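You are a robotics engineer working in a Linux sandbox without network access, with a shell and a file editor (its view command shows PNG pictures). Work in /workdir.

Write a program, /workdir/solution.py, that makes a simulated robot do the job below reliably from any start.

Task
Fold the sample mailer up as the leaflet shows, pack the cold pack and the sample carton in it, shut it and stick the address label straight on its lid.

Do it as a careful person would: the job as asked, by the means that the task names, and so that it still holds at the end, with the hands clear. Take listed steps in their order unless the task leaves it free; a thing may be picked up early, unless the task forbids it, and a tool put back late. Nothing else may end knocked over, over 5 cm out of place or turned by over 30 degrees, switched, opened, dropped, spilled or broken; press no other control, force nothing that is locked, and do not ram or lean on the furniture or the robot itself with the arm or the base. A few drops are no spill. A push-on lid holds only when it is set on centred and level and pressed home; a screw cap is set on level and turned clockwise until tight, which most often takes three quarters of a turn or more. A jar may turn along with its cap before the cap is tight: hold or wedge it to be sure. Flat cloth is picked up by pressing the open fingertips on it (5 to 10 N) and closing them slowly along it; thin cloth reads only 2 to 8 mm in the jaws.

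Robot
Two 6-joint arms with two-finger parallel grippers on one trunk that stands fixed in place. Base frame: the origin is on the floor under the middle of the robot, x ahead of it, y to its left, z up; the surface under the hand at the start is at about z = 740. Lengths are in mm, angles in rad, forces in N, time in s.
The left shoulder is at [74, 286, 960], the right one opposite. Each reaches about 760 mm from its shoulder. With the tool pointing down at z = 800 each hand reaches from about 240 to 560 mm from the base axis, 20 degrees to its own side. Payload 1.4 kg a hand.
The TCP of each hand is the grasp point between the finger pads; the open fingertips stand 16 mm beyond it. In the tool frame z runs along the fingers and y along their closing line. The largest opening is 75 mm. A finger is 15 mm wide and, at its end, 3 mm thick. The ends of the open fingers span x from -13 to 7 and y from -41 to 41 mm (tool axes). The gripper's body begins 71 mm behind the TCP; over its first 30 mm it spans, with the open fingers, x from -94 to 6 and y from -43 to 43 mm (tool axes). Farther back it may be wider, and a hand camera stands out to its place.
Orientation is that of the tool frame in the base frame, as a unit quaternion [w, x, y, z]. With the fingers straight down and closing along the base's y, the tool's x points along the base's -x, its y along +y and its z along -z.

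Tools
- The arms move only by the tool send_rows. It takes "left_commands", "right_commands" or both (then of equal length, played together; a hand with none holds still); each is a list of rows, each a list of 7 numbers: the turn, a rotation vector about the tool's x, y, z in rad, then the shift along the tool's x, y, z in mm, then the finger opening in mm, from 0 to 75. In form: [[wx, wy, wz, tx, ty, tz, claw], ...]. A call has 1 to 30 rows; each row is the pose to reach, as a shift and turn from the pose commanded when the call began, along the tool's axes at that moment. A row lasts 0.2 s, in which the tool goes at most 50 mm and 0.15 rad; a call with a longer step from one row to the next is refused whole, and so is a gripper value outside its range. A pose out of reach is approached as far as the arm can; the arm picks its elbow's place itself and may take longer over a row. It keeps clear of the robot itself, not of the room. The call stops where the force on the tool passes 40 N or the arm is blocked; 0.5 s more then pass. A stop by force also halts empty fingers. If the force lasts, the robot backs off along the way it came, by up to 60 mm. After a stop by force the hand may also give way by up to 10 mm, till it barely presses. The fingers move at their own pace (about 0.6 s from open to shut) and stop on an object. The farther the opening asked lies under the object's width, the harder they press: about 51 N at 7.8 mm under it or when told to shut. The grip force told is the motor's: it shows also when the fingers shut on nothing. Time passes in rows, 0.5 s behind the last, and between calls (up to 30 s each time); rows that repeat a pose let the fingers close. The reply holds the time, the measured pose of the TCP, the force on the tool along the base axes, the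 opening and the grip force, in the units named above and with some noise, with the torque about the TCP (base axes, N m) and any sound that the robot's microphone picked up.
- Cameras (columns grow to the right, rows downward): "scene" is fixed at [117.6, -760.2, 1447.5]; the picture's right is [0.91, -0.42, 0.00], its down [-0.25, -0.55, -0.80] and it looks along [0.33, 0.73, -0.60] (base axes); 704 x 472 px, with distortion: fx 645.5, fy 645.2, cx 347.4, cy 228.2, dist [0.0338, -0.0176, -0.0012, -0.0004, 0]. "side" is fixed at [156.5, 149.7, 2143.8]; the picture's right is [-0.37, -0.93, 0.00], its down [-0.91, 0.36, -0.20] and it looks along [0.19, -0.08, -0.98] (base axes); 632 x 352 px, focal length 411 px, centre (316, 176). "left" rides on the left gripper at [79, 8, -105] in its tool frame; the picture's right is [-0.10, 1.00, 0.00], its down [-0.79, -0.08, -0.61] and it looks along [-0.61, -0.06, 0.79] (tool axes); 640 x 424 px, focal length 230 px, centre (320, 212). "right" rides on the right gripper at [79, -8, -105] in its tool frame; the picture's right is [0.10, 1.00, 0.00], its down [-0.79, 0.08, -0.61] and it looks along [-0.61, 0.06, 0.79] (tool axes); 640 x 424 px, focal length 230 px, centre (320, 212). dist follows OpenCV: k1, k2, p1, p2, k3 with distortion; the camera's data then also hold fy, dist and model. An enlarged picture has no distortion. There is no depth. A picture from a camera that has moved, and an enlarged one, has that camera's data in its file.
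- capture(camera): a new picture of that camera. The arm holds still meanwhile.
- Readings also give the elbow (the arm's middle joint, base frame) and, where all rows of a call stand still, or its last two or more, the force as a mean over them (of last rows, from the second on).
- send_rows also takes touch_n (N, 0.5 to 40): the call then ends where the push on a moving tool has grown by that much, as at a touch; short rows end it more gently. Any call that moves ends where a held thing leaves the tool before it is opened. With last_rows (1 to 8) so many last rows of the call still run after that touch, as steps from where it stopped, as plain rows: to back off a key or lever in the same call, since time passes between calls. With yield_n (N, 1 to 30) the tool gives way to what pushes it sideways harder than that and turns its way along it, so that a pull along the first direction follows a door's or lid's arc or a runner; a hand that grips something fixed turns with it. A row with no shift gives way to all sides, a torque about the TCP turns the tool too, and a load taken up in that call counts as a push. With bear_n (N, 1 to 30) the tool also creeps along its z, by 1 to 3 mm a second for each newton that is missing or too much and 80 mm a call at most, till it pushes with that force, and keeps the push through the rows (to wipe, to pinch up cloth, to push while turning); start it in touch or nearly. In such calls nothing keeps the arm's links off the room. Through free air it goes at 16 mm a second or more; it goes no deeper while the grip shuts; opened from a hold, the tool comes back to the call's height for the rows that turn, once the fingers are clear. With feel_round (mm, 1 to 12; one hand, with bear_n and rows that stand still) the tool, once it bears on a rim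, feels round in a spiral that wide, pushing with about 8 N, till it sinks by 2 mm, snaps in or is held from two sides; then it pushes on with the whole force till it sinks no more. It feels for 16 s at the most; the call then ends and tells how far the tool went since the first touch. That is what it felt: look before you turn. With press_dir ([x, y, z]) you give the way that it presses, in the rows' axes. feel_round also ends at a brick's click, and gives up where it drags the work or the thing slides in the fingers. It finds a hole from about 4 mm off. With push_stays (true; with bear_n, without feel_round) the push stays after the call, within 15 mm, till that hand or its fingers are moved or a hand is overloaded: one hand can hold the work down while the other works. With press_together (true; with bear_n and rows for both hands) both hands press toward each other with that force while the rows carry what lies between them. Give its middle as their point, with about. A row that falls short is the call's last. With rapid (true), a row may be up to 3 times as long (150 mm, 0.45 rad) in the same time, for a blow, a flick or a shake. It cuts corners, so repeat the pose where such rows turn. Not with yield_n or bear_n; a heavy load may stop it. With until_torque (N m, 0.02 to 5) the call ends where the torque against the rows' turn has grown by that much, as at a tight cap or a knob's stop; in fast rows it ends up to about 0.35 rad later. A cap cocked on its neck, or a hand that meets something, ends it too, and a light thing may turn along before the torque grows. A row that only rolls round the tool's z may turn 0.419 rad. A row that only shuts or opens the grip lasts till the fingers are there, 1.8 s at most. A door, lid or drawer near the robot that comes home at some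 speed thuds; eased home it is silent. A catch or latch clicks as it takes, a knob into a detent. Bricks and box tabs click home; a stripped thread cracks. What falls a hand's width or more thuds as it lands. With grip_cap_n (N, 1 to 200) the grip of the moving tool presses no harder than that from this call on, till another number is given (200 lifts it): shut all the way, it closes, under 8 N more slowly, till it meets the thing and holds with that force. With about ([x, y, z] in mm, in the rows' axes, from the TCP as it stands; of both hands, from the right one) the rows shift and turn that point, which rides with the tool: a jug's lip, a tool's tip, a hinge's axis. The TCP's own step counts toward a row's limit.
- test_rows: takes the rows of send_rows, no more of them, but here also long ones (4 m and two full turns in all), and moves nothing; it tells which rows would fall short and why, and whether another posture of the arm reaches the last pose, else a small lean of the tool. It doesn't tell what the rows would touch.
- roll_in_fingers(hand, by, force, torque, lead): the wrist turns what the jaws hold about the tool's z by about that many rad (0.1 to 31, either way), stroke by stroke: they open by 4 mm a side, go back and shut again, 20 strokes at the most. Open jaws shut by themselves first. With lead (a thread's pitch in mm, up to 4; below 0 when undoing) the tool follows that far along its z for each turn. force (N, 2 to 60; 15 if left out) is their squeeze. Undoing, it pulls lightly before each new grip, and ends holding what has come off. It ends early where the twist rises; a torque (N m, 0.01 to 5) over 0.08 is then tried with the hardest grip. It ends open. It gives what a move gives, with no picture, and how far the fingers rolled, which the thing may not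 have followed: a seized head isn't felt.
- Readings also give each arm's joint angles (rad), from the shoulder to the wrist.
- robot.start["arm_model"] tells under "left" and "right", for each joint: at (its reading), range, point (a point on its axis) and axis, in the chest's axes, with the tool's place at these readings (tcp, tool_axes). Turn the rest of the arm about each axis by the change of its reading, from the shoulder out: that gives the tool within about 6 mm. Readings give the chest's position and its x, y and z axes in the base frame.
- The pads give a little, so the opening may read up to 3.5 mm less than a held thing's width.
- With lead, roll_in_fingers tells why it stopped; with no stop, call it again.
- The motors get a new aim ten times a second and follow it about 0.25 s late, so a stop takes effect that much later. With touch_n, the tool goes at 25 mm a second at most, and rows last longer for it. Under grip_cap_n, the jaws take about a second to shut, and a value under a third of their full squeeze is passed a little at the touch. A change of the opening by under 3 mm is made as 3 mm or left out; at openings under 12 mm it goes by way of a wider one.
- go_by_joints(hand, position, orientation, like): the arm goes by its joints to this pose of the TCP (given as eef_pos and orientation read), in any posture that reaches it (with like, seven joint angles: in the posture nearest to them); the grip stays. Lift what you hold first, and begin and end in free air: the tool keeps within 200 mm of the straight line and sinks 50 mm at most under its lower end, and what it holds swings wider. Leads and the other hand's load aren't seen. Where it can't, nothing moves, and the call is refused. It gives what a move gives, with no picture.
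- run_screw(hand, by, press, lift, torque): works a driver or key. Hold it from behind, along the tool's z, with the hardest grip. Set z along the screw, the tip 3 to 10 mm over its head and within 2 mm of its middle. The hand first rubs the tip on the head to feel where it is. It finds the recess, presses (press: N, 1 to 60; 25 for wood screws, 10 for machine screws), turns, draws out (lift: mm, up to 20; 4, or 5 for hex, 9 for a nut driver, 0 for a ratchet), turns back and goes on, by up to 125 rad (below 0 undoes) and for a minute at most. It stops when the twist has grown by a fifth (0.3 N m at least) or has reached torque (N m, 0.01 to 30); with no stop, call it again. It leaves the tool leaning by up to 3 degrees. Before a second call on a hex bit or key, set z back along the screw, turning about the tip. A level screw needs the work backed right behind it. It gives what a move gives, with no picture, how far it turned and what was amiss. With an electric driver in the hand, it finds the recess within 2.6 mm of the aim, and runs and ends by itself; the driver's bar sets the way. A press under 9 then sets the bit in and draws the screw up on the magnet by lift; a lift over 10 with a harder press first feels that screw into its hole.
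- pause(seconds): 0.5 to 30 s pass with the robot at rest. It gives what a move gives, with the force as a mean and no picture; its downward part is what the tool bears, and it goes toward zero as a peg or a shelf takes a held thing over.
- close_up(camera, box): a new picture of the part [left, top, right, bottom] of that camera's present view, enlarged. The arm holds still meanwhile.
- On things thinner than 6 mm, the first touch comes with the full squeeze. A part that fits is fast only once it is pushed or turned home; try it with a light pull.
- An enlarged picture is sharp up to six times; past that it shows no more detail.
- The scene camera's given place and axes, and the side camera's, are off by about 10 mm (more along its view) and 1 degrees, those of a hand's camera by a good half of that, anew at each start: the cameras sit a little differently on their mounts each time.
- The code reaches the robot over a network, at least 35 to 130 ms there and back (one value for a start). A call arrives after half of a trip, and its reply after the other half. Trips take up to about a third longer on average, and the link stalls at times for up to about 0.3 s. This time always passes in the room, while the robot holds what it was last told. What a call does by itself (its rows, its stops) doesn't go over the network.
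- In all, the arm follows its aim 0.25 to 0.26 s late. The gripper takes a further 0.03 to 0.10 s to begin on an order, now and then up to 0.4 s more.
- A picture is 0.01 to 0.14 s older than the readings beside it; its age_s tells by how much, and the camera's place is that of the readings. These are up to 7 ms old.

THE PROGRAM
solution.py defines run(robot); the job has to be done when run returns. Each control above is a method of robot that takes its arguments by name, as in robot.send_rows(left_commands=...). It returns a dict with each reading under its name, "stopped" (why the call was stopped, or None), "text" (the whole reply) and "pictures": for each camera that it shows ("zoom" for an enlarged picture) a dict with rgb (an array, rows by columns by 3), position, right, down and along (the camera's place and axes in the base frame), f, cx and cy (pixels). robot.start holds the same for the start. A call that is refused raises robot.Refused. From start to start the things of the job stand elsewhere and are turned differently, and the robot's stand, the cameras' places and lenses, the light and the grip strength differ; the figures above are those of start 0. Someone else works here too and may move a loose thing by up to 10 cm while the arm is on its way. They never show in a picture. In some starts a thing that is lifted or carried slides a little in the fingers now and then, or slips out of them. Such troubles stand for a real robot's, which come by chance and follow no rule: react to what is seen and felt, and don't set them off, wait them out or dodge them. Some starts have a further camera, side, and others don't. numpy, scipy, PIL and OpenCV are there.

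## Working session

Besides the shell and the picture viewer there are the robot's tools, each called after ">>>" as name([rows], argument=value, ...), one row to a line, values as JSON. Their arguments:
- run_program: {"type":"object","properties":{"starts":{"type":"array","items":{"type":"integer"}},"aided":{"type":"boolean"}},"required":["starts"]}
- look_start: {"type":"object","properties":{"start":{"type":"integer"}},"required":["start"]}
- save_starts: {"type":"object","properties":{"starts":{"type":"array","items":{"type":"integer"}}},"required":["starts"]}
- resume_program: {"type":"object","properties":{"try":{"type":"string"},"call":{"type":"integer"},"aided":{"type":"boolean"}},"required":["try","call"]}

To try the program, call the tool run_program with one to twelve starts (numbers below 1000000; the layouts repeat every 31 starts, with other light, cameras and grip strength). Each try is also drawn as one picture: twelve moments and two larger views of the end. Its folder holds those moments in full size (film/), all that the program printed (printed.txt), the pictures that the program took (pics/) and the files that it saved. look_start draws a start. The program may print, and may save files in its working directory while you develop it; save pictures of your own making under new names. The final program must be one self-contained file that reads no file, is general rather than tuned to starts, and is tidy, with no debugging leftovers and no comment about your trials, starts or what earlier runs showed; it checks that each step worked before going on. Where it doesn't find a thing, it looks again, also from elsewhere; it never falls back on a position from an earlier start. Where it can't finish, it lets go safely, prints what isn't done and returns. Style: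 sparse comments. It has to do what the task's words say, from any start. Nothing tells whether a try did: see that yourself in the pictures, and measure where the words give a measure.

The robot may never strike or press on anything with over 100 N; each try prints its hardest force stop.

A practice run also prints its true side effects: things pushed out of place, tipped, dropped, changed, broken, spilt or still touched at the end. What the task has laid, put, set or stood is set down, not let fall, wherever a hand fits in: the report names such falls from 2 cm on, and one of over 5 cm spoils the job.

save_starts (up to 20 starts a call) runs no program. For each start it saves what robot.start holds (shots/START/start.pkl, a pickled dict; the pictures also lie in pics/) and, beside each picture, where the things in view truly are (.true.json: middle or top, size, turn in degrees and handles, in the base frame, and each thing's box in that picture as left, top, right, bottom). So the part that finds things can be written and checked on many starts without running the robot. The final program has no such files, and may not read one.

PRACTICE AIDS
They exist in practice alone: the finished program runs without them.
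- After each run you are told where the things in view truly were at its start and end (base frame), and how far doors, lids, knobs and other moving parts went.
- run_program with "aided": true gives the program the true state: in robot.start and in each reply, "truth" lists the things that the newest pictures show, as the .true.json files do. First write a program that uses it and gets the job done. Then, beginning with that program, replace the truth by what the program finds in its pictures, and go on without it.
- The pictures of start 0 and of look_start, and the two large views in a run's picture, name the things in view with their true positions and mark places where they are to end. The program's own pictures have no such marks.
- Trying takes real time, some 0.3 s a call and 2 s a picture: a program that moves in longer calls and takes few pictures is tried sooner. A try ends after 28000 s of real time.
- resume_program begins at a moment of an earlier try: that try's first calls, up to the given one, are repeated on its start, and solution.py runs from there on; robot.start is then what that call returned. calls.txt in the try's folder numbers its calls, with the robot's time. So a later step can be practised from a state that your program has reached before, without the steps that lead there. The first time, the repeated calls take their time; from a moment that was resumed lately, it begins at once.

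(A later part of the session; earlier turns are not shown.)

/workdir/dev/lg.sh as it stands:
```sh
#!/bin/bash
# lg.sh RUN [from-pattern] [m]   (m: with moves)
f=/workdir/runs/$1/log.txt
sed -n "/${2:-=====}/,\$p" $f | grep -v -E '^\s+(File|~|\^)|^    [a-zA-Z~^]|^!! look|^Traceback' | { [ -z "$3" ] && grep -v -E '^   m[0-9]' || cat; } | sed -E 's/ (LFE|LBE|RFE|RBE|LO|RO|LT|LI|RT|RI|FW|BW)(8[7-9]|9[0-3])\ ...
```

View /workdir/runs/099_start13/film.png

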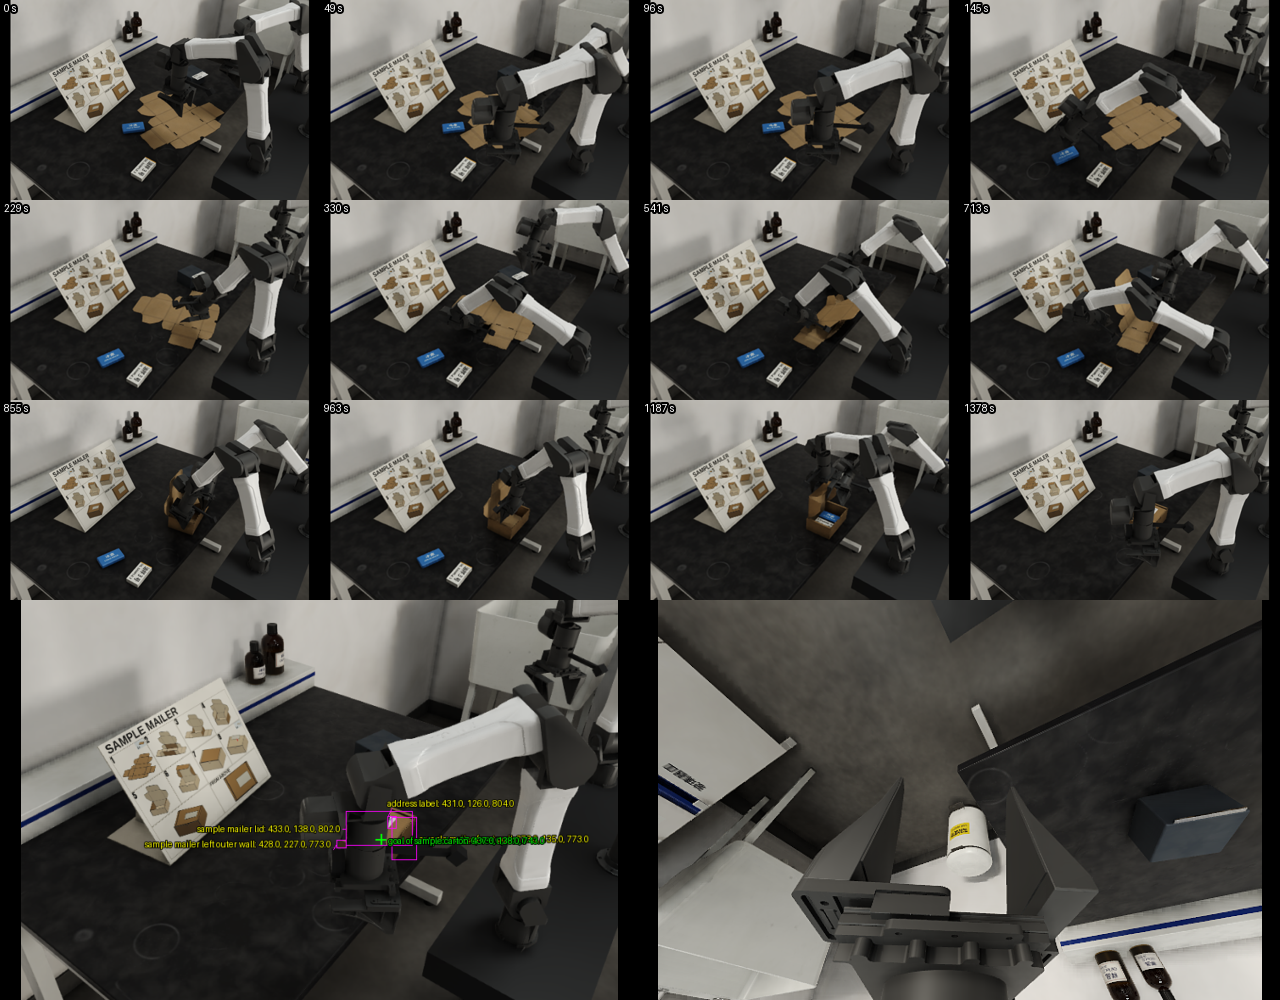

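```bash
cd /workdir; cp -r src tmp/src_099; dev/lg.sh 099_start9 "===== 9" m | sed -E 's/ dq.*//' | cut -c1-220 | head -190
```

```text
===== 9 sticking the label on
> stick_label 687
 m688 find l [-424 -82 200] lag [-2 1 1] F [0 0 0] g60
 m689 find r [-246 93 186] lag [0 -2 -1] F [0 0 0] g60
 sight 690 find address label (570 -140 50.7) true (573 -139 -129.5) z815 tilt 0
> turn_mailer 690
 gaps 59.7 59.7
> peel_label 690 left 50 -90 3
 m691 peel_label r [-504 -233 200] lag [1 3 -2] F [0 0 0] g60
 [693] peel_label ['the left forearm leant on something, up to 10 N'] 
 m693 peel_label l [167 173 78] lag [-5 -5 -22] F [0 0 0] g30
 [694] settle ['the left forearm leant on something, up to 10 N'] 
 [695] settle ['the left forearm leant on something, up to 11 N'] 
 [696] settle ['the left forearm leant on something, up to 12 N'] 
 m696 settle 3 [-5.9 3.9 -22.2] [-4.8 4.2 -21. ]
 [697] peel_label ['the left forearm leant on something, up to 12 N'] 
 m697 peel_label l [199 174 76] lag [11 -19 -21] F [0 0 0] g30
 [698] settle ['the left forearm leant on something, up to 12 N'] 
!! stop in settle<settle stopped in row 2 (left hand): the arm was blocked (forearm on something outside); the commanded pose is now th
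 [700] settle ['the left forearm leant on something, up to 17 N'] 
 m700 settle 3 [-17.2 -13.5 -20.8] [0. 0. 0.]
 [701] peel_label ['the left forearm leant on something, up to 8 N'] 
 m701 peel_label l [188 195 100] lag [0 1 2] F [0 0 0] g0
 label 702 [232. 158.8 75. ] -48.7 tilt 0
 [703] peel_label ['the left forearm leant on something, up to 16 N'] 
 m703 peel_label l [184 173 122] lag [-2 3 -1] F [0 0 0] g0
 label 704 [232. 158.8 75. ] -48.7 tilt 0
 gaps 0.0 59.7
 m706 bring_label l [-21 -6 118] lag [0 0 1] F [0 0 0] g0
 look 709 lies_still le sc si share 0.77 moved (4.5 1.5 -0.3) err (0.9 -0.2 -0.3) | LID91 TK89 LW103
 m711 lookout r [-101 -7 215] lag [-2 0 -2] F [0 0 0] g60
 fit_held 712 None true (219.6 143.6 -42.9) tilt 0
 m713 lookout r [-504 -233 200] lag [0 1 0] F [0 0 0] g60
 m714 lay_label l [-21 -6 103] lag [0 -1 -1] F [0 0 0] g0
 m714 settle 0 [-0.5 -0.6 -0.7] [-0.5 -0.6 -0.7]
 m715 lay_label l [-21 -6 86] lag [1 0 2] F [0 0 0] g0
 label 716 [232. 158.8 75. ] -48.7 tilt 0
 m717 press_label r [-38 18 107] lag [-2 1 1] F [0 0 0] g0
 m718 press_label r [-38 18 81] lag [-1 2 1] F [0 0 0] g0
 m721 settle 3 [1.8 -0.5 1.4] [-0. -1.8 -1.2]
 m722 press_label r [-38 18 72] lag [-1 5 11] F [0 0 -8] g0
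 label 723 [232. 158.8 75. ] -48.7 tilt 0
 m725 lay_label l [-55 -22 116] lag [-2 1 -3] F [0 0 0] g12
 label 726 [232. 158.8 75. ] -48.7 tilt 0
 m727 lay_label r [-38 18 102] lag [-3 -1 -1] F [0 0 0] g0
 label 728 [232. 158.8 75. ] -48.7 tilt 0
 m729 lay_label l [-424 -82 200] lag [-2 0 1] F [0 0 0] g12
 m730 lookout r [-101 -7 215] lag [-2 -3 -5] F [0 0 0] g60
 look 733 label_on_lid ri sc si share 0.77 moved (4.7 1.2 -0.2) err (1.2 -0.2 -0.2) | LID92 TK88 RW89
 sight 734 label_on_lid address label none true (573 -139 -129.5) z815 tilt 0
 m735 lookout r [-500 -232 200] lag [0 -2 0] F [0 0 0] g60
 m737 bring_label l [-21 -6 118] lag [2 -1 3] F [0 0 0] g0
 look 740 lies_still le sc si share 0.78 moved (-0.0 0.5 -0.0) err (1.0 -0.0 -0.2) | LID92 TK88 LW103
 m741 lookout r [-101 -7 215] lag [-1 1 1] F [0 0 0] g60
 fit_held 742 None true (215.1 140.5 -42.7) tilt 0
 m743 lookout r [-500 -232 200] lag [0 1 -1] F [0 0 0] g60
 m744 stick_label l [-428 -85 200] lag [-1 2 2] F [0 0 0] g0
 m745 press_label r [-15 2 101] lag [-3 0 2] F [0 0 0] g0
 m746 press_label r [-15 2 75] lag [0 2 2] F [0 0 0] g0
 m747 settle 1 [2.4 0.2 2.3] [0. -0.1 1.3]
 m748 press_label r [-15 2 66] lag [3 3 7] F [0 0 -8] g0
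 m749 rub_label r [-15 2 96] lag [0 -1 -1] F [0 0 0] g0
 m750 press_label r [-15 -10 101] lag [6 4 -1] F [0 0 0] g64
 m751 press_label r [-15 -10 75] lag [2 0 1] F [0 0 0] g64
 m753 settle 2 [-0.7 2.4 0.6] [-1.2 0.6 0.6]
 m754 press_label r [-15 -10 66] lag [2 2 7] F [0 0 -8] g64
 m755 rub_label r [-15 -10 96] lag [-1 -2 0] F [0 0 0] g64
 m756 press_label r [-15 14 101] lag [1 2 3] F [0 0 0] g64
 m757 press_label r [-15 14 75] lag [0 1 1] F [0 0 0] g64
 m757 settle 0 [0.5 0.5 1.3] [0.5 0.5 1.3]
 m758 press_label r [-15 14 66] lag [1 3 6] F [0 0 -8] g64
 m759 rub_label r [-15 14 96] lag [-2 -4 -2] F [0 0 0] g64
 m760 lookout l [-135 -16 200] lag [0 -1 0] F [0 0 0] g60
 m761 lookout r [-101 -7 215] lag [1 0 -1] F [0 0 0] g60
 look 765 label_on_lid share 0.79 moved (-0.5 0.0 -0.0) err (0.6 -0.3 -0.1) | LID91 LW103 RW89
 m766 lookout l [-101 -7 215] lag [2 0 2] F [0 0 0] g60
 sight 767 label_on_lid address label none true (573 -139 -129.5) z815 tilt 0
 m768 lookout l [-135 56 200] lag [0 3 1] F [0 0 0] g60
 sight 769 label_on_lid address label none true (573 -139 -129.5) z815 tilt 0
 sight 770 label_on_lid address label none true (573 -139 -129.5) z815 tilt 0
 m771 lookout r [-501 -232 200] lag [-1 0 -1] F [0 0 0] g60
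!! failed stick_label gaps 59.7 59.7 LID91 TK89 LW103 RW88
> stick_label 771
 m772 find l [-428 -85 200] lag [2 -2 1] F [0 0 0] g60
 m773 find r [-240 91 186] lag [-2 1 1] F [0 0 0] g60
 sight 774 find address label (570 -142 50.7) true (573 -139 -129.5) z815 tilt 0
> turn_mailer 774
 gaps 59.7 59.7
> peel_label 774 left 55 -90 3
 m775 peel_label r [-501 -232 200] lag [0 2 -3] F [0 0 0] g60
 [777] peel_label ['the left forearm leant on something, up to 10 N'] 
 m777 peel_label l [164 170 78] lag [5 -13 -26] F [0 0 0] g30
!! stop in settle<settle stopped in row 2 (left hand): the arm was blocked (forearm on something outside); the commanded pose is now th
 [779] settle ['the left forearm leant on something, up to 10 N'] 
 m779 settle 2 [-12.3 -7.2 -25.9] [0. 0. 0.]
!! stop in peel_label<stick_label stopped in row 10 (left hand): the arm was blocked (forearm on something outside); the commanded pose is now t
 [781] peel_label ['the left forearm leant on something, up to 16 N'] 
 m781 peel_label l [191 191 106] lag [0 0 0] F [0 0 0] g30
 m781 settle 0 [0. 0. 0.] [0. 0. 0.]
 [782] peel_label ['the left forearm leant on something, up to 11 N'] 
 m782 peel_label l [191 191 106] lag [0 -3 1] F [0 0 0] g0
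 label 783 [227. 158.8 75. ] -48.4 tilt 0
 [784] peel_label ['the left forearm leant on something, up to 13 N'] 
 m784 peel_label l [181 172 122] lag [-2 -1 -10] F [0 0 0] g0
 label 785 [227. 158.8 75. ] -48.4 tilt 0
 gaps 0.0 59.7
 m787 bring_label l [-22 -6 118] lag [2 0 2] F [0 0 0] g0
 look 790 lies_still le sc si share 0.82 moved (39.5 1.1 -4.5) err (0.8 -0.5 -0.3) | LID90 TK89 LW103
 m791 bring_label l [-22 -6 148] lag [-1 1 -3] F [0 0 0] g0
 m793 lookout r [-101 -7 215] lag [0 -2 -3] F [0 0 0] g60
 look 797 bring_label share 0.83 moved (39.5 1.0 -4.5) err (0.8 -0.6 -0.3) | LID90 TK89 LW103
 m798 bring_label r [-478 -196 200] lag [0 0 0] F [0 0 0] g60
 m799 bring_label l [-22 -6 118] lag [2 0 2] F [0 0 0] g0
 look 802 lies_still le sc si share 0.78 moved (-0.0 0.5 0.1) err (0.8 -0.2 -0.2) | LID90 TK89 LW103
 m803 lookout r [-101 -7 215] lag [1 -1 -2] F [0 0 0] g60
 fit_held 804 None true (158.3 157.7 -37.5) tilt 0
 m805 lookout r [-478 -196 200] lag [0 0 0] F [0 0 0] g60
 m806 lay_label l [-22 -6 103] lag [-1 -1 -1] F [0 0 0] g0
 m807 settle 1 [-1.2 0.4 -0.9] [-0.8 -0.1 -0.4]
 m808 lay_label l [-22 -6 86] lag [1 2 2] F [0 0 0] g0
 label 809 [174.4 172.1 75. ] -43.9 tilt 0
 m810 press_label r [-38 18 107] lag [0 2 -1] F [0 0 0] g0
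 m811 press_label r [-38 18 81] lag [1 0 1] F [0 0 0] g0
 m811 settle 0 [0.3 0.8 1. ] [0.3 0.8 1. ]
 m812 press_label r [-38 18 72] lag [3 3 10] F [0 0 -8] g0
 label 813 [174.4 172.1 75. ] -43.9 tilt 0
 m815 lay_label l [-56 -22 116] lag [-2 -1 -1] F [0 0 0] g12
 label 816 [174.4 172.1 75. ] -43.9 tilt 0
 m817 lay_label r [-38 18 102] lag [-2 -2 -2] F [0 0 0] g0
 label 818 [174.4 172.1 75. ] -43.9 tilt 0
 m819 lay_label l [-459 -123 200] lag [-2 2 1] F [0 0 0] g12
 m820 lookout r [-101 -7 215] lag [1 -1 -2] F [0 0 0] g60
 look 823 label_on_lid ri sc si share 0.80 moved (-0.2 0.2 0.1) err (0.7 -0.4 -0.3) | LID91 TK88 RW89
 sight 824 label_on_lid address label none true (573 -139 -129.5) z815 tilt 0
 m825 lookout r [-478 -197 200] lag [-2 0 0] F [0 0 0] g60
 m826 bring_label l [-22 -6 118] lag [0 0 2] F [0 0 0] g0
 look 829 lies_still le sc si share 0.84 moved (0.2 0.3 -0.0) err (0.8 -0.1 -0.2) | LID91 TK88 LW103
 m830 lookout r [-101 -7 215] lag [0 0 -2] F [0 0 0] g60
 fit_held 831 None true (159.6 155.3 -37.9) tilt 0
 m832 lookout r [-478 -197 200] lag [-1 2 -2] F [0 0 0] g60
 m833 stick_label l [-459 -122 200] lag [-1 1 1] F [0 0 0] g0
 m834 press_label r [-15 2 101] lag [-2 -1 0] F [0 0 0] g0
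 m835 press_label r [-15 2 75] lag [0 0 -1] F [0 0 0] g0
 m835 settle 0 [0.2 -0.3 -0.7] [0.2 -0.3 -0.7]
 m836 press_label r [-15 2 66] lag [2 4 7] F [0 0 -8] g0
 m837 rub_label r [-15 2 96] lag [0 -3 1] F [0 0 0] g0
 m838 press_label r [-15 -10 101] lag [5 3 3] F [0 0 0] g64
 m839 press_label r [-15 -10 75] lag [0 -1 0] F [0 0 0] g64
 m839 settle 0 [-0.8 -0.1 0. ] [-0.8 -0.1 0. ]
 m840 press_label r [-15 -10 66] lag [2 2 7] F [0 0 -8] g64
 m841 rub_label r [-15 -10 96] lag [-1 -2 0] F [0 0 0] g64
 m842 press_label r [-15 14 101] lag [0 0 1] F [0 0 0] g64
 m843 press_label r [-15 14 75] lag [1 1 1] F [0 0 0] g64
 m843 settle 0 [0.7 0.7 0.9] [0.7 0.7 0.9]
 m844 press_label r [-15 14 66] lag [1 2 6] F [0 0 -8] g64
 m845 rub_label r [-15 14 96] lag [-2 -2 0] F [0 0 0] g64
 m846 lookout l [-135 -16 200] lag [0 0 0] F [0 0 0] g60
 m847 lookout r [-101 -7 215] lag [1 0 2] F [0 0 0] g60
 look 851 label_on_lid share 0.82 moved (-0.2 0.0 -0.0) err (0.4 -0.6 -0.2) | LID91 LW103 RW89
 m852 lookout l [-101 -7 215] lag [1 1 1] F [0 0 0] g60
 sight 853 label_on_lid address label none true (573 -139 -129.5) z815 tilt 0
 m854 lookout l [-135 56 200] lag [2 2 2] F [0 0 0] g60
 sight 855 label_on_lid address label none true (573 -139 -129.5) z815 tilt 0
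 sight 856 label_on_lid address label none true (573 -139 -129.5) z815 tilt 0
 m857 lookout r [-478 -197 200] lag [-2 -1 2] F [0 0 0] g60
!! failed stick_label gaps 59.7 60.0 LID91 TK89 LW103 RW88
> stick_label 857
 m858 find l [-459 -123 200] lag [2 -1 1] F [0 0 0] g60
 m859 find r [-196 105 186] lag [-1 1 0] F [0 0 0] g60
 sight 860 find address label (569 -141 50.7) true (573 -139 -129.5) z815 tilt 0
> turn_mailer 860
 gaps 59.7 60.0
> peel_label 860 left 55 -90 3
 m861 peel_label r [-478 -197 200] lag [-1 3 1] F [0 0 0] g60
 [863] peel_label ['the left forearm leant on something, up to 7 N'] 
 m863 peel_label l [111 178 78] lag [-3 -4 -17] F [0 0 0] g30
 [864] settle ['the left forearm leant on something, up to 9 N'] 
 [865] settle ['the left forearm leant on something, up to 10 N'] 
 [866] settle ['the left forearm leant on something, up to 10 N'] 
 m866 settle 3 [-4.4 2.3 -16.7] [-3.2 3.2 -15.1]
 [867] peel_label ['the left forearm leant on something, up to 14 N'] 
 m867 peel_label l [142 184 76] lag [2 -13 -21] F [0 0 0] g30
 [868] settle ['the left forearm leant on something, up to 10 N'] 
!! stop in settle<settle stopped in row 2 (left hand): the arm was blocked (forearm on something outside); the commanded pose is now th
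 [870] settle ['the left forearm leant on something, up to 13 N'] 
 m870 settle 3 [-13. -2.8 -20.9] [0. 0. 0.]
 [871] peel_label ['the left forearm leant on something, up to 10 N'] 
 m871 peel_label l [139 199 102] lag [-1 1 3] F [0 0 0] g0
 label 872 [175.1 171.6 75. ] -44.0 tilt 0
 [873] peel_label ['the left forearm leant on something, up to 10 N'] 
```

```bash
cd /workdir && cat src/f_way.py src/b_arm.py && ls runs/099_start9/ | grep stop
```

```text
# ---------------------------------------------------------------- ways through free air

def solid(T, low, high):
    """A box between two corners in the frame T: the inverse of its middle's pose, and its half sizes."""
    low, high = vec(*low), vec(*high)
    return inv(T @ shift(*(low + high) / 2)), abs(high - low) / 2


BEAM = solid(np.eye(4), (-75, -436, 805), (170, 436, 865))
TRUNK = [(BEAM[0], BEAM[1] + 11)] + [solid(shift(*shoulder(hand)), (-62, -62, -100), (62, 62, 50)) for hand in HANDS]
TABLETOP = solid(np.eye(4), (0, -900, 600), (1200, 900, TABLE))


def mailer_solids(M, angles):
    return [solid(M @ frame(name, angles), (*outline.min(0), 0), (*outline.max(0), CARD)) for name, (*_, outline) in PANELS.items()]


def body(hand, q, points):
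    """Points of the tip frame, and some on the wrist and forearm, in the base frame."""
    frames = links(hand, q)[0]
    wrist = [(x, y, z) for x in (230, 325) for y in (-38, 38) for z in (220, 290, 360)]
    forearm = [(x, y, z) for x in range(50, 250, 45) for y in (-35, 35) for z in (290, 360)]
    return np.vstack([tf(frames[-1] @ pose(DOWN, (221, 0, 67.7)), points), tf(frames[3], wrist), tf(frames[2], forearm)])


def distances(points, solids):
    """For each cloud of points, its least distance from the boxes, negative inside."""
    least = np.full(points.shape[:-2], np.inf)
    for F, half in solids:
        d = abs(tf(F, points)) - half
        least = np.minimum(least, (np.linalg.norm(np.maximum(d, 0), axis=-1) + np.minimum(d.max(-1), 0)).min(-1))
    return least


def ease(hand, poses, solids, points):
    """1 where the joints, the arm and these points of the hand have ample room in all poses, under 0 where they have none."""
    joints = (min(margin(hand, T) for T in poses) - 0.05) / 0.3
    if joints < 0:
        return joints
    return min(1, joints, distances(np.array([body(hand, inverse(hand, T), points) for T in poses]), solids).min() / 25)


def cheapest_way(hand, A, B, vias, clearance):
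    """The postures on the best way from A over the vias to B, and what its tight spots cost."""
    nodes = np.array([posture(hand, A), posture(hand, B)] + [inverse(hand, T) for T in vias if margin(hand, T) > 0.08])
    room = clearance(nodes)
    kept = np.r_[0, 1, 2 + np.flatnonzero(room[2:] > min(20, room[:2].min() + 5))]
    nodes, room = nodes[kept], np.minimum(room[kept], 28)
    tips = np.array([forward(hand, q)[:3, 3] for q in nodes])
    length = np.maximum(np.linalg.norm(tips - tips[:, None], axis=-1), 250 * abs(nodes - nodes[:, None]).max(-1)) + 30
    tight = np.full(length.shape, np.nan)

    def tightness(i, j):
        count = int(length[i, j] / 18) + 2
        for s in np.linspace(0, 1, count)[count // 2 % 4::4], np.linspace(0, 1, count):
            wanted = np.minimum(28, 0.15 * length[i, j] * np.minimum(s, 1 - s) + np.where(s < 0.5, room[i], room[j]) - 3)
            total = 3 * count * np.mean(np.maximum(0, wanted - clearance(nodes[i] + np.outer(s, nodes[j] - nodes[i]))) ** 2)
            if total > 4000:
                break
        return total

    while True:
        before = dijkstra(length + np.nan_to_num(tight), indices=0, return_predecessors=True)[1]
        way = [1]
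        while way[0] != 0:
            way.insert(0, before[way[0]])
        fresh = [(i, j) for i, j in zip(way, way[1:]) if np.isnan(tight[i, j])]
        if not fresh:
            return nodes[way[1:]], tight[way[:-1], way[1:]].sum()
        i, j = fresh[0]
        tight[i, j] = tight[j, i] = tightness(i, j)


def plan_way(hand, A, B, solids, gap, load=None):
    """Poses to swing through from A to B that leave room to the solids, B the last."""
    points = hull(gap) if load is None else np.vstack([hull(gap), load])
    rng, nodes = np.random.default_rng(1), []
    near = [park(hand)] + [shift(dx, 0, dz) @ backed(T, back) for T in (A, B) for dx, dz, back in (
        (0, 0, 40), (0, 0, 90), (0, 40, 0), (0, 100, 0), (0, 180, 0), (-70, 40, 0), (0, 60, 60))]
    for count, spread in ((60, 80), (90, 120)):
        vias = [shift(*rng.normal((-20, 60 * SIDE[hand], 70), spread)) @ between(A, B, rng.uniform()) for _ in range(count)]
        nodes, tight = cheapest_way(hand, A, B, near + vias + [forward(hand, q) for q in nodes[:-1]],
                                    lambda postures: distances(np.array([body(hand, q, points) for q in postures]), solids))
        if tight < 500:
            break
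    return [forward(hand, q) for q in nodes]

# ---------------------------------------------------------------- motion

FLEX = np.radians([0, 0.05, 0.1, 0.38, 0.6, 0])
LASH = np.radians([0.175, 0.11, 0.03, 0.095, 0.125, 0.12])


class Arm:
    """One arm: its calibration, and commands that lead the joints by their friction."""

    def __init__(self, hand):
        self.hand = hand
        self.offsets = np.zeros(6)
        self.base = np.eye(4)
        self.mount = camera_mount(hand)
        self.friction, self.trim = np.ones(6), np.zeros(6)
        self.bias = vec(0, -4, 2, 0, 0, 0) / 1000
        self.sense = np.zeros(6)
        self.claw, self.astray = 75.0, False
        self.q = self.aim = self.command = self.goal = None
        self.force = np.zeros(3)
        self.gap = 75.0

    def band(self, q):
        return self.friction * vec(7, 3 + 2.2 * abs(gravity(self.hand, q)[1]), 13, 15, 14.5, 15.5) / 1000 + self.trim

    def error(self, q, sense):
        return self.offsets + FLEX * gravity(self.hand, q) - LASH * sense

    def true(self, q=None):
        q = self.q if q is None else q
        return self.base @ forward(self.hand, q + self.error(q, self.sense))

    def solids(self, q=None, gap=None):
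        """Boxes round the fingers, the gripper, its camera and the links."""
        q, half = self.q if q is None else q, (gap or self.gap) / 2
        T, frames = self.true(q), [self.base @ F for F in links(self.hand, q + self.error(q, self.sense))[0]]
        fingers = [solid(T, (back, s * (half - 1), -far), (8, s * (half + thick), -near)) for s in (-1, 1)
                   for back, thick, near, far in ((-18, 8, -1, 18), (-40, 14, 18, 42), (-80, 22, 42, 87))]
        return fingers + [
            solid(T, (-94, -52, -125), (6, 52, -80)), solid(T, (-80, -36, -230), (-8, 36, -125)),
            solid(T, (6, -22, -138), (96, 22, -108)), solid(frames[3], (230, -38, 220), (325, 38, 360)),
            solid(frames[2], (-20, -38, 240), (290, 38, 360)), solid(frames[1], (-25, -45, -40), (65, 45, 290))]

    def solve(self, T):
        q = posture(self.hand, inv(self.base) @ T)
        return q - self.error(q, 0)

    def lead(self, T, force):
        """The joint command that brings the tip to T and makes it push with the force."""
        q = self.solve(T)
        step = q + LASH * self.sense - self.aim
        self.sense = np.where(step * self.sense < -0.0015, -self.sense, np.where(self.sense == 0, np.sign(step), self.sense))
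        q = q + LASH * self.sense
        self.aim = np.where((q - self.aim) * self.sense > 0, q, self.aim)
        self.goal, self.force = T, force
        push = jacobian(self.hand, q) @ force / STIFFNESS
        return np.clip(q + self.band(q) * self.sense + self.bias + push, LOW + 0.005, HIGH - 0.005)

    def learn(self, travel):
        """Refines the friction of the joints that have just run freely."""
        lag = self.command - self.q
        wrong = lag - self.band(self.q) * self.sense - self.bias
        ran = (travel * self.sense > 0.02) & (abs(wrong) < 0.02)
        self.friction += np.where(ran, 0.15 * wrong * self.sense * self.friction / self.band(self.q), 0)
        self.bias += np.where(ran, 0.15 * wrong, 0)


class Rig:
    """Both arms and the cameras."""

    def __init__(self, robot):
        self.robot = robot
        self.arms = {hand: Arm(hand) for hand in HANDS}
        self.mounts = {name: np.eye(4) for name in robot.start["pictures"] if name not in HANDS}
        self.gains = {name: grey_gains(picture["rgb"]) for name, picture in robot.start["pictures"].items()}
        self.heard = ""
        self.take(robot.start)
        for hand, arm in self.arms.items():
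            arm.aim = arm.command = arm.q
            arm.goal = arm.true()
        self.lenses = {name: View(picture, name, self) for name, picture in robot.start["pictures"].items()}

    def take(self, reply):
        self.reply = reply
        self.heard += "".join(row for row in reply["text"].splitlines() if row.startswith("heard"))
        for hand, arm in self.arms.items():
            arm.q = np.delete(reply[hand + "_joint angles"], 2)
            arm.gap = reply[hand + "_finger_gap"]

    def tip(self, hand):
        return self.arms[hand].true()

    def shortfall(self, hand):
        """The force that would still be needed to bring the tip to its goal."""
        arm = self.arms[hand]
        J = jacobian(hand, arm.q)
        give = 1000 * J.T @ (J / STIFFNESS[:, None])
        return np.linalg.solve(give + 1.5 * np.eye(3), (arm.goal - arm.true())[:3, 3])

    def jump(self, hand, T):
        """Goes by the joints; this also tells the commanded pose anew."""
        arm = self.arms[hand]
        q = arm.solve(T)
        tcp = forward(hand, q) @ inv(TIP)
        self.take(self.robot.go_by_joints(
            hand=hand, position=tcp[:3, 3].tolist(), like=np.insert(q, 2, 0).tolist(),
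            orientation=np.roll(Rotation.from_matrix(tcp[:3, :3]).as_quat(), 1).tolist()))
        arm.command, arm.aim, arm.goal, arm.force = q, arm.q, T, np.zeros(3)
        arm.sense, arm.astray = np.sign(q - arm.q), False

    def send(self, commands, **options):
        """Plays joint commands, each with an opening, as rows of both hands together."""
        count = max(len(c) for c in commands.values())
        last = {hand: (self.arms[hand].command, self.arms[hand].claw) for hand in commands}
        steps = []
        for i in range(count):
            now = {hand: c[min(i, len(c) - 1)] for hand, c in commands.items()}
            spans = [apart(forward(h, last[h][0]) @ inv(TIP), forward(h, now[h][0]) @ inv(TIP)) for h in now]
            n = int(max(max(d / 46, a / 0.138) for d, a in spans)) + 1
            for k in range(1, n + 1):
                steps.append({h: (last[h][0] + (now[h][0] - last[h][0]) * k / n, now[h][1]) for h in now})
            last = now
        for i in range(0, len(steps), 30):
            chunk, rows = steps[i:i + 30], {}
            for hand in commands:
                origin = TIP @ inv(forward(hand, self.arms[hand].command))
                moves = [(origin @ forward(hand, s[hand][0]) @ inv(TIP), s[hand][1]) for s in chunk]
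                rows[hand + "_commands"] = [[*rotvec(D[:3, :3]).tolist(), *D[:3, 3].tolist(), float(c)] for D, c in moves]
            self.take(self.robot.send_rows(**rows, **options))
            for hand in commands:
                self.arms[hand].command, self.arms[hand].claw = chunk[-1][hand]
            if self.reply["stopped"]:
                return self.recover(steps[i:])
            short = [self.arms[hand] for hand in commands if f"{hand} hand out of reach" in self.reply["text"]]
            for arm in short:
                arm.command, arm.aim, arm.goal, arm.astray = arm.q + arm.band(arm.q) * arm.sense + arm.bias, arm.q, arm.true(), True
            if short:
                return False
        return True

    def recover(self, steps):
        """After a stop both arms are told where they are. The steps go on if only a thing has left the fingers."""
        slip = re.search(r"row (\d+).*left the tool", self.reply["stopped"])
        rest = steps[min(int(slip[1]), len(steps) - 1):] if slip else [{}]
        commands = {hand: [step.get(hand, (arm.command, arm.claw)) for step in rest] for hand, arm in self.arms.items()}
        for hand, arm in self.arms.items():
            arm.command, arm.astray = arm.q, True
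            if not slip and hand in steps[0]:
                arm.aim, arm.goal = arm.q, arm.true()
        return bool(slip) and self.send(commands)

    def follow(self, hand, legs, free=False, brace=None, **options):
        """Moves the hand through legs made by to(); the hand named as brace pushes back."""
        arm, rows, pushes = self.arms[hand], [], []
        arm.aim, claw = arm.q if free else arm.aim, arm.claw
        for T, step, force, opening, hold in legs:
            T = arm.goal if T is None else T
            claw, begin = claw if opening is None else opening, arm.force
            poses = line(arm.goal, T, step, min(0.11, 0.02 + 0.006 * step)) if step else swing(hand, arm.goal, T)
            poses = poses if len(poses) > 1 or np.linalg.norm(force - begin) < 4 else poses * 2
            for i, P in enumerate(poses):
                rows.append((arm.lead(P, begin + (force - begin) * (i + 1) / len(poses)), claw))
                pushes.append(arm.force)
            rows += rows[-1:] * hold
            pushes += pushes[-1:] * hold
        commands = {hand: rows}
        if brace:
            holder = self.arms[brace]
            commands[brace] = [(holder.lead(holder.goal, vec(*(-0.55 * push[:2]), holder.force[2])), holder.claw) for push in pushes]
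        done = self.send(commands, **options)
        if done and free:
            arm.learn(rows[-1][0] - rows[max(0, len(rows) - 4)][0])
        return done

    def settle(self, hand, within=1.0):
        """Takes out what is left of the error in free air, with each joint's friction as it shows right here."""
        arm = self.arms[hand]
        for _ in range(3):
            if np.linalg.norm(arm.true()[:3, 3] - arm.goal[:3, 3]) < within:
                break
            band = arm.band(arm.q) - arm.trim
            arm.trim = np.clip((arm.command - arm.q - arm.bias) * arm.sense - band, -0.45 * band, 0.6 * band)
            arm.aim = arm.q
            self.send({hand: [(arm.lead(arm.goal, arm.force), arm.claw)] * 2})

    def wait(self, seconds):
        self.take(self.robot.pause(seconds=seconds))

    def look(self, camera):
        return View(self.robot.capture(camera=camera)["pictures"][camera], camera, self)

    def zoom(self, camera, points):
        """An enlarged picture that takes in the points, or None where the camera does not face them."""
        lens = self.lenses[camera]
        place = self.tip(camera) @ self.arms[camera].mount if camera in HANDS else self.mounts[camera] @ lens.told
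        X = tf(inv(place), points)
        uv, size = lens.pixels(X), vec(*lens.size)
        if np.mean((X[:, 2] > 20) & lens.inside(uv)) < 0.2:
            return None
        low, high = np.clip(uv.min(0), 0, size), np.clip(uv.max(0), 0, size)
        half = size * np.clip(((high - low) / size).max(), 0.2, 1) / 2
        middle = np.clip((low + high) / 2, half, size - half)
        box = np.r_[middle - half, middle + half].round().astype(int).tolist()
        return View(self.robot.close_up(camera=camera, box=box)["pictures"]["zoom"], camera, self)


def to(T=None, step=30, force=(0, 0, 0), claw=None, hold=0):
    """A leg of a path: its end, mm a row (0: by the joints), the push at its end, the opening, rows of rest."""
    return T, step, vec(*force), claw, hold

stop222.jpg
stop246.jpg
stop457.jpg
stop700.jpg
stop779.jpg
stop781.jpg
stop870.jpg
```

```bash
cd /workdir && cat src/h_setup.py src/f_room.py
```

```text
# ---------------------------------------------------------------- making ready

LABEL, GOODS = "address label", ("cold pack", "sample carton")


def calibrate(b, count):
    """Measures arms and cameras on the blank where it lies; tells whether it has lain still meanwhile."""
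    b.survey.moved(b.M)
    b.survey.add_fixed()
    for hand in HANDS:
        b.survey.tour(hand, count, b.solids(hand))
        b.travel(hand, park(hand))
    b.survey.add_fixed()
    if not b.survey.solve():
        return False
    b.M = b.survey.blank()
    return True


def views_of_table(b):
    views = [b.rig.look(name) for name in b.rig.mounts]
    for hand in HANDS:
        b.travel(hand, aimed((300, 130 * SIDE[hand], 910), -75 * SIDE[hand], 10), 60)
        views.append(b.rig.look(hand))
        b.travel(hand, park(hand))
    return views


@insisting("the flat mailer could not be found")
def find_mailer(b):
    b.M = search_blank(b.rig.lenses.values() if b.M is None else views_of_table(b))[1]
    return calibrate(b, 6)


def note(b, name, T):
    _, length, width, height = THINGS[name]
    place = flat(*T[:2, 3], wrap(yaw_of(T) + 90, 180) - 90)
    b.things[name] = raised(place, height)
    if name == LABEL:
        b.room.blocks["feeder"] = Block(place @ shift(0, 61, 0), (60, 59), height)
        b.room.overhang = [solid(b.things[name], (-47, -24, -3), (47, 22, 3))]
        b.room.under = solid(b.things[name], (-47, -24, -height), (47, 22, 0))
    else:
        b.room.blocks[name] = Block(place, (length / 2, width / 2), 2 * height)


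def likely_places(b, hand, name, views):
    """Where to look for a thing: where it was last seen, round that, where other pictures show it, then all over."""
    if name in b.things:
        last = b.things[name][:2, 3]
        yield from (last + out * unit(last - shoulder(hand)[:2]) for out in (0, -80, 80))
        b.travel(hand, park(hand))
        views = [b.rig.look(camera) for camera in b.rig.mounts]
    yield from (T[:2, 3] for T in (sighting(view, name) for view in views) if T is not None)
    yield from (vec(x, y * SIDE[hand]) for y in (330, 500, 160, 0) for x in (300, 450, 600))


def find(b, name, views=()):
    """Finds a loose thing and measures its pose from close by."""
    hand = "right" if name == LABEL else "left"
    for place in likely_places(b, hand, name, views):
        for _ in range(3):
            above = overlook(b.solids(hand), hand, vec(*place, TABLE + THINGS[name][3]), 110)
            if above is None:
                break
            b.travel(hand, above, 60)
            T = sighting(b.rig.look(hand), name)
            if T is None:
                break
            if np.linalg.norm(T[:2, 3] - place) < 45:
                return note(b, name, T)
            place = T[:2, 3]
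    raise Trouble(f"the {name} could not be found")


def survey_room(b):
    for hand in HANDS:
        b.rig.jump(hand, park(hand))
    find_mailer(b)
    views = views_of_table(b)
    clear, edge = find_leaflet(views)
    if clear > 0.15:
        b.room.blocks["leaflet"] = Block(edge @ shift(150, 0, 0), (150, 240), 260)
    clear, edge = find_table_edge(views)
    if clear > 0.1:
        b.room.edge = edge
    find(b, LABEL, views)
    b.travel("right", park("right"))
    for name in GOODS:
        find(b, name, views)


def rate_site(room, poses, mailer, M):
    """About 1 where the joints, the arms and the mailer all have ample room with the mailer at M, under 0 where not."""
    joints = (min(margin(hand, M @ T) for hand, T, _ in poses) - 0.05) / 0.25
    if joints < 0:
        return joints - 2
    arms = np.vstack([body(hand, inverse(hand, M @ T), hull(claw)) for hand, T, claw in poses])
    fixed = room.overhang + [block.solid() for name, block in room.blocks.items() if name not in GOODS]
    rates = np.minimum(1, [joints, distances(arms, fixed) / 28, distances(arms, TRUNK) / 25,
                           distances(mailer, fixed + [room.under]) / 18 + 0.2, room.inland(tf(M, (0, -85, 0))[:2]) / 20])
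    return rates.min() + rates.mean() / 3 - abs(yaw_of(M) + 90) / 200


def slid(mailer, before, after):
    return np.vstack([tf(between(before, after, s), mailer) for s in (0.33, 0.67, 1)])


def note_swept(b):
    """Notes what hands and mailer will sweep over near the table."""
    swept = []
    for (poses, mailer), before, site in zip(b.stages, b.sites[:1] + b.sites, b.sites):
        swept += [slid(mailer, before, site)] + [tf(site @ T, hull(claw)) for _, T, claw in poses]
    b.swept = np.vstack([points[points[:, 2] < TABLE + 32] for points in swept])


def best_site(rate):
    """The place that is rated highest, and its rating: a coarse search, then a climb from the best few."""
    grid = [flat(x, y, yaw) for x in range(350, 441, 30) for y in range(-60, 221, 40) for yaw in (-100, -90, -80)]
    tops = sorted(((rate(M), M) for M in grid), key=lambda option: -option[0])[:3]
    for size in (1, 1, 0.5, 0.5):
        steps = size * np.vstack([np.eye(3), -np.eye(3)]) * (15, 20, 6)
        tops = [best([(score, M)] + [(rate(P), P) for P in (flat(*(*M[:2, 3], yaw_of(M)) + step) for step in steps)]) for score, M in tops]
    return best(tops)


def choose_sites(b):
    """Finds the best place for each stage of the job."""
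    b.stages = Rehearsal([raise_walls, fold_ears, roll_sides, reach_inside, fold_flaps, shut_lid]).stages

    def rate(k, before, M):
        return rate_site(b.room, b.stages[k][0], slid(b.stages[k][1], before, M), M) - apart(before, M)[0] / 1500

    b.sites = 2 * [best_site(lambda M: min(rate(0, M, M), rate(1, M, M)) + 0.2 * np.clip(rate(2, M, M), 0, 1))[1]]
    for k in range(2, len(b.stages)):
        here = b.sites[-1]
        b.sites.append(best([(rate(k, here, here) + 0.1, here), best_site(lambda M: rate(k, here, M))])[1])
    note_swept(b)


GRIP = tool((3, 0, -6), 0, 29)


def grasp(b, T, solids):
    """How easy the better grasp of a thing at T is, and the thing's pose turned to suit it."""
    turned = [T @ pose(rz(flip)) for flip in (0, 180)]
    return best((ease("left", [P @ GRIP, raised(P @ GRIP, 60)], solids, hull(75, 24)), P) for P in turned)


def free_spot(b, name):
    """The best move of a thing, in a straight line over the table, to where it is out of the way and easy to grasp."""
    T, block = b.things[name], b.room.blocks[name]
    rim = np.pad(edge_points([rectangle(-1, 1, -1, 1) * block.half], 10)[0], ((0, 0), (0, 1)))
    others = [beside for key, beside in b.room.blocks.items() if key != name]
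    blank, options = mailer_points(b.M, b.angles), []
    for x in range(280, 640, 20):
        for y in np.arange(max(520, *(b.things[good][1, 3] for good in GOODS)), 180, -20):
            move = shift(x - T[0, 3], y - T[1, 3], 0)
            way = [Block(between(block.place, move @ block.place, s), block.half, 0) for s in np.linspace(0.2, 1, 9)]
            rims = np.array([tf(step.place, rim) for step in way])
            passing = min(*(beside.beside(rims).min() for beside in others), *(step.beside(blank).min() for step in way))
            room = min(beside.beside(rims[-1]).min() for beside in others)
            if b.room.inland(rims[-1, :, :2]).min() > 15:
                options.append((200 * min(0.6, grasp(b, move @ T, b.room.solids(name))[0]) + 6 * min(passing, 15) + 2 * min(room, 40)
                                + 5 * min(way[-1].beside(b.swept).min(), 30) - np.linalg.norm(move[:3, 3]) / 8, move))
    return best(options)[1]


def slide(b, name, move):
    """Slides a thing over the table with the fingertips on its top."""
    top = b.things[name][:3, 3] + THINGS[name][3] * UP
    poses = [reaching("left", top + s * move[:3, 3], 0) for s in np.linspace(0, 1, 5)]
    push = (0.35 * unit(move[:3, 3]) - UP) * (12 if name == "cold pack" else 6)
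    b.travel("left", raised(poses[0], 45), 0)
    b.rig.follow("left", [to(raised(poses[0], 10), 15, hold=2)], free=True)
    b.rig.follow("left", [to(poses[0], 4), to(force=push * UP, hold=1), *[to(P, 8, push) for P in poses[1:]],
                          to(force=-2 * UP), to(), to(raised(poses[-1], 40), 15)])
    note(b, name, move @ b.things[name])
    find(b, name)


def well_placed(b, name):
    return b.room.blocks[name].beside(b.swept).min() > 14 and grasp(b, b.things[name], b.room.solids(name))[0] > 0.25


def clear_goods(b):
    """Slides the goods out of the way of the folding, and to where the hand can take them."""
    for name in 3 * sorted(GOODS, key=lambda good: -b.things[good][1, 3]):
        if not well_placed(b, name):
            move = free_spot(b, name)
            if np.linalg.norm(move[:3, 3]) > 12:
                slide(b, name, move)


@insisting("the flat mailer was lost from sight")
def locate_blank(b, hand):
    above = overlook(b.solids(hand), hand, tf(b.M, (0, 30, 0)))
    b.travel(hand, park(hand) if above is None else above, 60)
    view = b.rig.look(hand)
    found = find_blank(view, b.M)
    b.M = levelled(view.pose @ found[0]) if found else search_blank(views_of_table(b))[1]
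    return found is not None


def drag(b, hand, poses):
    """Draws the fingertip along the table, pulling as hard as that takes."""
    for A, B in zip(poses, poses[1:]):
        way = unit((B - A)[:3, 3])
        for _ in range(4):
            b.rig.follow(hand, [to(B, 9, b.pull * way - 2.5 * UP)])
            b.pull = np.clip(b.pull + 0.8 * b.rig.shortfall(hand) @ way, 0.5, 8)
            if (B - b.rig.tip(hand))[:3, 3] @ way < (2 if B is poses[-1] else 8):
                break


def push_blank(b):
    """Makes the first stroke of the best way to the site."""
    for seat, side, path in plan_strokes(b.room, b.M, b.sites[1]):
        hand, poses = stroke_poses(b.room, b.M, seat, side, path)
        if hand:
            break
    else:
        raise Trouble("the flat mailer cannot be pushed into place")
    b.travel(other(hand), park(other(hand)))
    b.travel(hand, poses[0], 0)
    b.rig.follow(hand, [to(raised(poses[1], 14), 20), to(poses[1], 5)], free=True)
    b.M = b.M @ flat(*path[-1, :2], np.degrees(path[-1, 2]), 0)
    b.rig.follow(hand, [to(force=-3.5 * UP)])
    drag(b, hand, poses[1:])
    clear = shift(*8 * b.M[:3, :2] @ side) @ poses[-1]
    b.rig.follow(hand, [to(clear, 8), to(raised(clear, 60), 20)])
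    locate_blank(b, hand)


def on_site(b, within):
    distance, turn = apart(b.M, b.sites[1])
    return distance < within and 160 * turn < within


def push_to_site(b):
    locate_blank(b, "left")
    for within in range(10, 40, 2):
        if not on_site(b, within):
            push_blank(b)
    b.sites[0] = b.M


@insisting("the flat mailer does not come into place", 4)
def place_blank(b):
    clear_goods(b)
    push_to_site(b)
    if not on_site(b, 45):
        return False
    note_swept(b)
    for name in GOODS:
        find(b, name)
    clear_goods(b)
    b.travel("left", park("left"))
    return calibrate(b, 2) and on_site(b, 50)


# ---------------------------------------------------------------- the room

class Block:
    """An upright box on the table: its pose, its half sizes, its height."""

    def __init__(self, place, half, height):
        self.place, self.half, self.height = place, vec(*half), height

    def beside(self, P):
        """Level distances of points from it, negative inside."""
        d = abs((P[..., :2] - self.place[:2, 3]) @ self.place[:2, :2]) - self.half
        return np.linalg.norm(np.maximum(d, 0), axis=-1) + np.minimum(d.max(-1), 0)

    def solid(self):
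        return solid(self.place, (*-self.half, -100), (*self.half, self.height))


class Room:
    """What the hands and the blank have to keep clear of."""

    def __init__(self):
        self.blocks = {"feeder": Block(flat(500, -340, 0), (270, 280), 80), "leaflet": Block(flat(800, 0, 0), (160, 500), 260)}
        self.edge, self.overhang, self.under = flat(250, 0, 0), [], None

    def inland(self, P):
        return (P - self.edge[:2, 3]) @ self.edge[:2, 0]

    def solids(self, but=None):
        return TRUNK + self.overhang + [block.solid() for name, block in self.blocks.items() if name != but]


# ---------------------------------------------------------------- pushing the flat blank

CENTRE, SPREAD = vec(0, 58), 150.0
# Seats for a fingertip in the outline: the place, the open side, how far off it a push may point.
SEATS = [((0, -117), -90, 55), ((0, 298), 90, 10)] + [
    ((s * x, y), 90 + s * (side - 90), cone) for s in (-1, 1) for (x, y), side, cone in (
        ((147, -66), -45, 55), ((147, 66), 45, 55), ((103, 126), 20, 80), ((80, 238), 35, 45), ((200, -60), -90, 10),
        ((200, 60), 90, 10), ((226, 0), 0, 10), ((79, 262), 0, 10), ((138, 192), 0, 10), ((70, -127), -90, 10))]
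RIM = edge_points([OUTLINE], 22, 4)[0]


def carried(states, points):
    """Points of the blank for states (x, y, yaw in rad)."""
    c, s = np.cos(states[..., 2:]), np.sin(states[..., 2:])
    return np.stack([states[..., :1] + c * points[..., 0] - s * points[..., 1],
                     states[..., 1:2] + s * points[..., 0] + c * points[..., 1]], -1)


def strokes():
    """Every push: its seat, the seat's open side, and the blank's path in its own frame."""
    seats, sides, paths = [], [], []
    for point, side, cone in SEATS:
        for off in np.linspace(-cone, cone, 3 + 2 * int(cone / 20)):
            f, r = rz(side + 180 + off)[:2, 0], np.subtract(point, CENTRE)
            w = (r[0] * f[1] - r[1] * f[0]) / SPREAD ** 2 + 1e-7
            pole = CENTRE + vec(-f[1], f[0]) / w
            speed = abs(w) * np.linalg.norm(point - pole)
            for length in (10, 20, 35, 60, 100, 160, 240)[:7 if cone > 10 else 5]:
                a = np.linspace(0, 1, 7) * length * w / speed
                turned = carried(np.c_[0 * a, 0 * a, a], pole[None])[:, 0]
                seats.append(point), sides.append(rz(side)[:2, 0]), paths.append(np.c_[pole - turned, a])
    return np.array(seats, float), np.array(sides), np.array(paths)


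def plan_strokes(room, M, goal, depth=5, width=30):
    """First strokes of the best ways found to push the blank from M to goal, the best one first."""
    seats, sides, paths = strokes()
    target = vec(*tf(goal, (*CENTRE, 0))[:2], np.radians(yaw_of(goal)))

    def crowding(states):
        rim = carried(states, RIM)
        total = np.maximum(0, 55 - room.inland(carried(states, CENTRE[None])[..., 0, :])) / 10
        for block in room.blocks.values():
            total = total + np.maximum(0, 14 - block.beside(rim).min(-1)) / (10 if block.height > 40 else 25)
        return total

    def remainder(states):
        away = np.linalg.norm(carried(states, CENTRE[None])[..., 0, :] - target[:2], axis=-1)
        off = np.hypot(away, 150 * wrap(states[..., 2] - target[2], 2 * np.pi))
        return off / 60 + 1.5 * np.clip((off - 6) / 10, 0, 1)

    states, spent, first = vec(*M[:2, 3], np.radians(yaw_of(M)))[None], np.zeros(1), None
    least = np.full(len(paths), np.inf)
    for _ in range(depth):
        ways = np.concatenate([carried(states[:, None], paths[None, ..., :2]), (states[:, None, None, 2] + paths[..., 2])[..., None]], -1)
        tips = np.concatenate([carried(ways[:, :, 0], (seats + 24 * sides)[None, :, None]),
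                               carried(ways[:, :, ::2], seats[None, :, None, None])[..., 0, :]], 2)
        reach = np.min([np.maximum(abs(np.linalg.norm(tips - shoulder(h)[:2], axis=-1) - 380).max(-1), 110) for h in HANDS], 0)
        fit = (reach < 190) & (room.inland(tips).min(-1) > 14) & (tips[..., 0].min(-1) > 228)
        for block in room.blocks.values():
            fit &= block.beside(tips).min(-1) > (50 if block.height > 40 else 24)
        node, stroke = np.nonzero(fit)
        ends = ways[node, stroke, -1]
        cost = spent[node] + 0.6 + (reach[node, stroke] - 110) / 200
        kept = np.argsort(cost + remainder(ends))[:25 * width]
        node, stroke, ends, cost = node[kept], stroke[kept], ends[kept], cost[kept]
        cost += np.maximum(0, crowding(ways[node, stroke, 2::2]).max(-1) - 0.9 * crowding(states)[node])
        origin = stroke if first is None else first[node]
        np.minimum.at(least, origin, cost + remainder(ends))
        order = np.argsort(cost + remainder(ends))
        cells = np.round(ends[order] / (25, 25, 0.15))
        kept = order[np.sort(np.unique(cells, axis=0, return_index=True)[1])[:width]]
        states, spent, first = ends[kept], cost[kept], origin[kept]
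    return [(seats[k], sides[k], paths[k]) for k in np.argsort(least)[:12] if np.isfinite(least[k])]


def reaching(hand, point, roll):
    """A tip pose at a point near the table, leaning outward as far as its distance asks."""
    d = point[:2] - shoulder(hand)[:2]
    return tool(point, np.degrees(np.arctan2(d[1], d[0])), np.clip((np.linalg.norm(d) - 370) / 5, 0, 42), roll)


def stroke_poses(room, M, seat, side, path):
    """The hand that suits a stroke best and its poses: above, down, seated, along. None if neither can."""
    points = [(*(seat + 24 * side), 70), (*(seat + 24 * side), -1)] + [(*p, -1) for p in carried(path, seat[None])[:, 0]]
    options = []
    for hand in HANDS:
        for roll in range(-90, 91, 30):
            poses = [reaching(hand, p, roll) @ shift(3 * abs(roll) / 90, 0, 0) for p in tf(M, points)]
            if inverse(hand, poses[1]) is not None:
                options.append((ease(hand, poses, room.solids(), hull(0)) - abs(roll) / 900 - np.linalg.norm(poses[4][:3, 3] - shoulder(hand)) / 2000, hand, poses))
    return max((o for o in options if o[0] > -0.15), key=lambda o: o[0], default=(0, None, None))[1:]


def overlook(solids, hand, point, height=130):
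    """A pose from which the hand's camera sees the point well, or None where there is no room for one."""
    d = point[:2] - shoulder(hand)[:2]
    options = [(-9, None)]
    for pitch in range(0, 46, 9):
        for turn in (0, -25, 25, -50, 50):
            T = tool((0, 0, 0), np.degrees(np.arctan2(d[1], d[0])) + turn, pitch)
            C = T @ camera_mount(hand)
            gaze = C[:3, 2] - 0.25 * C[:3, 1]
            T[:3, 3] = point + vec(0, 0, height) - (C[:3, 3] - gaze * (height + C[2, 3]) / gaze[2]) * (1, 1, 0)
            if margin(hand, T) > 0.05 and distances(body(hand, inverse(hand, T), hull(60)), solids) > 25:
                options.append((ease(hand, [T], solids, hull(60)) - pitch / 150 - abs(turn) / 200, T))
    return best(options)[1]
```

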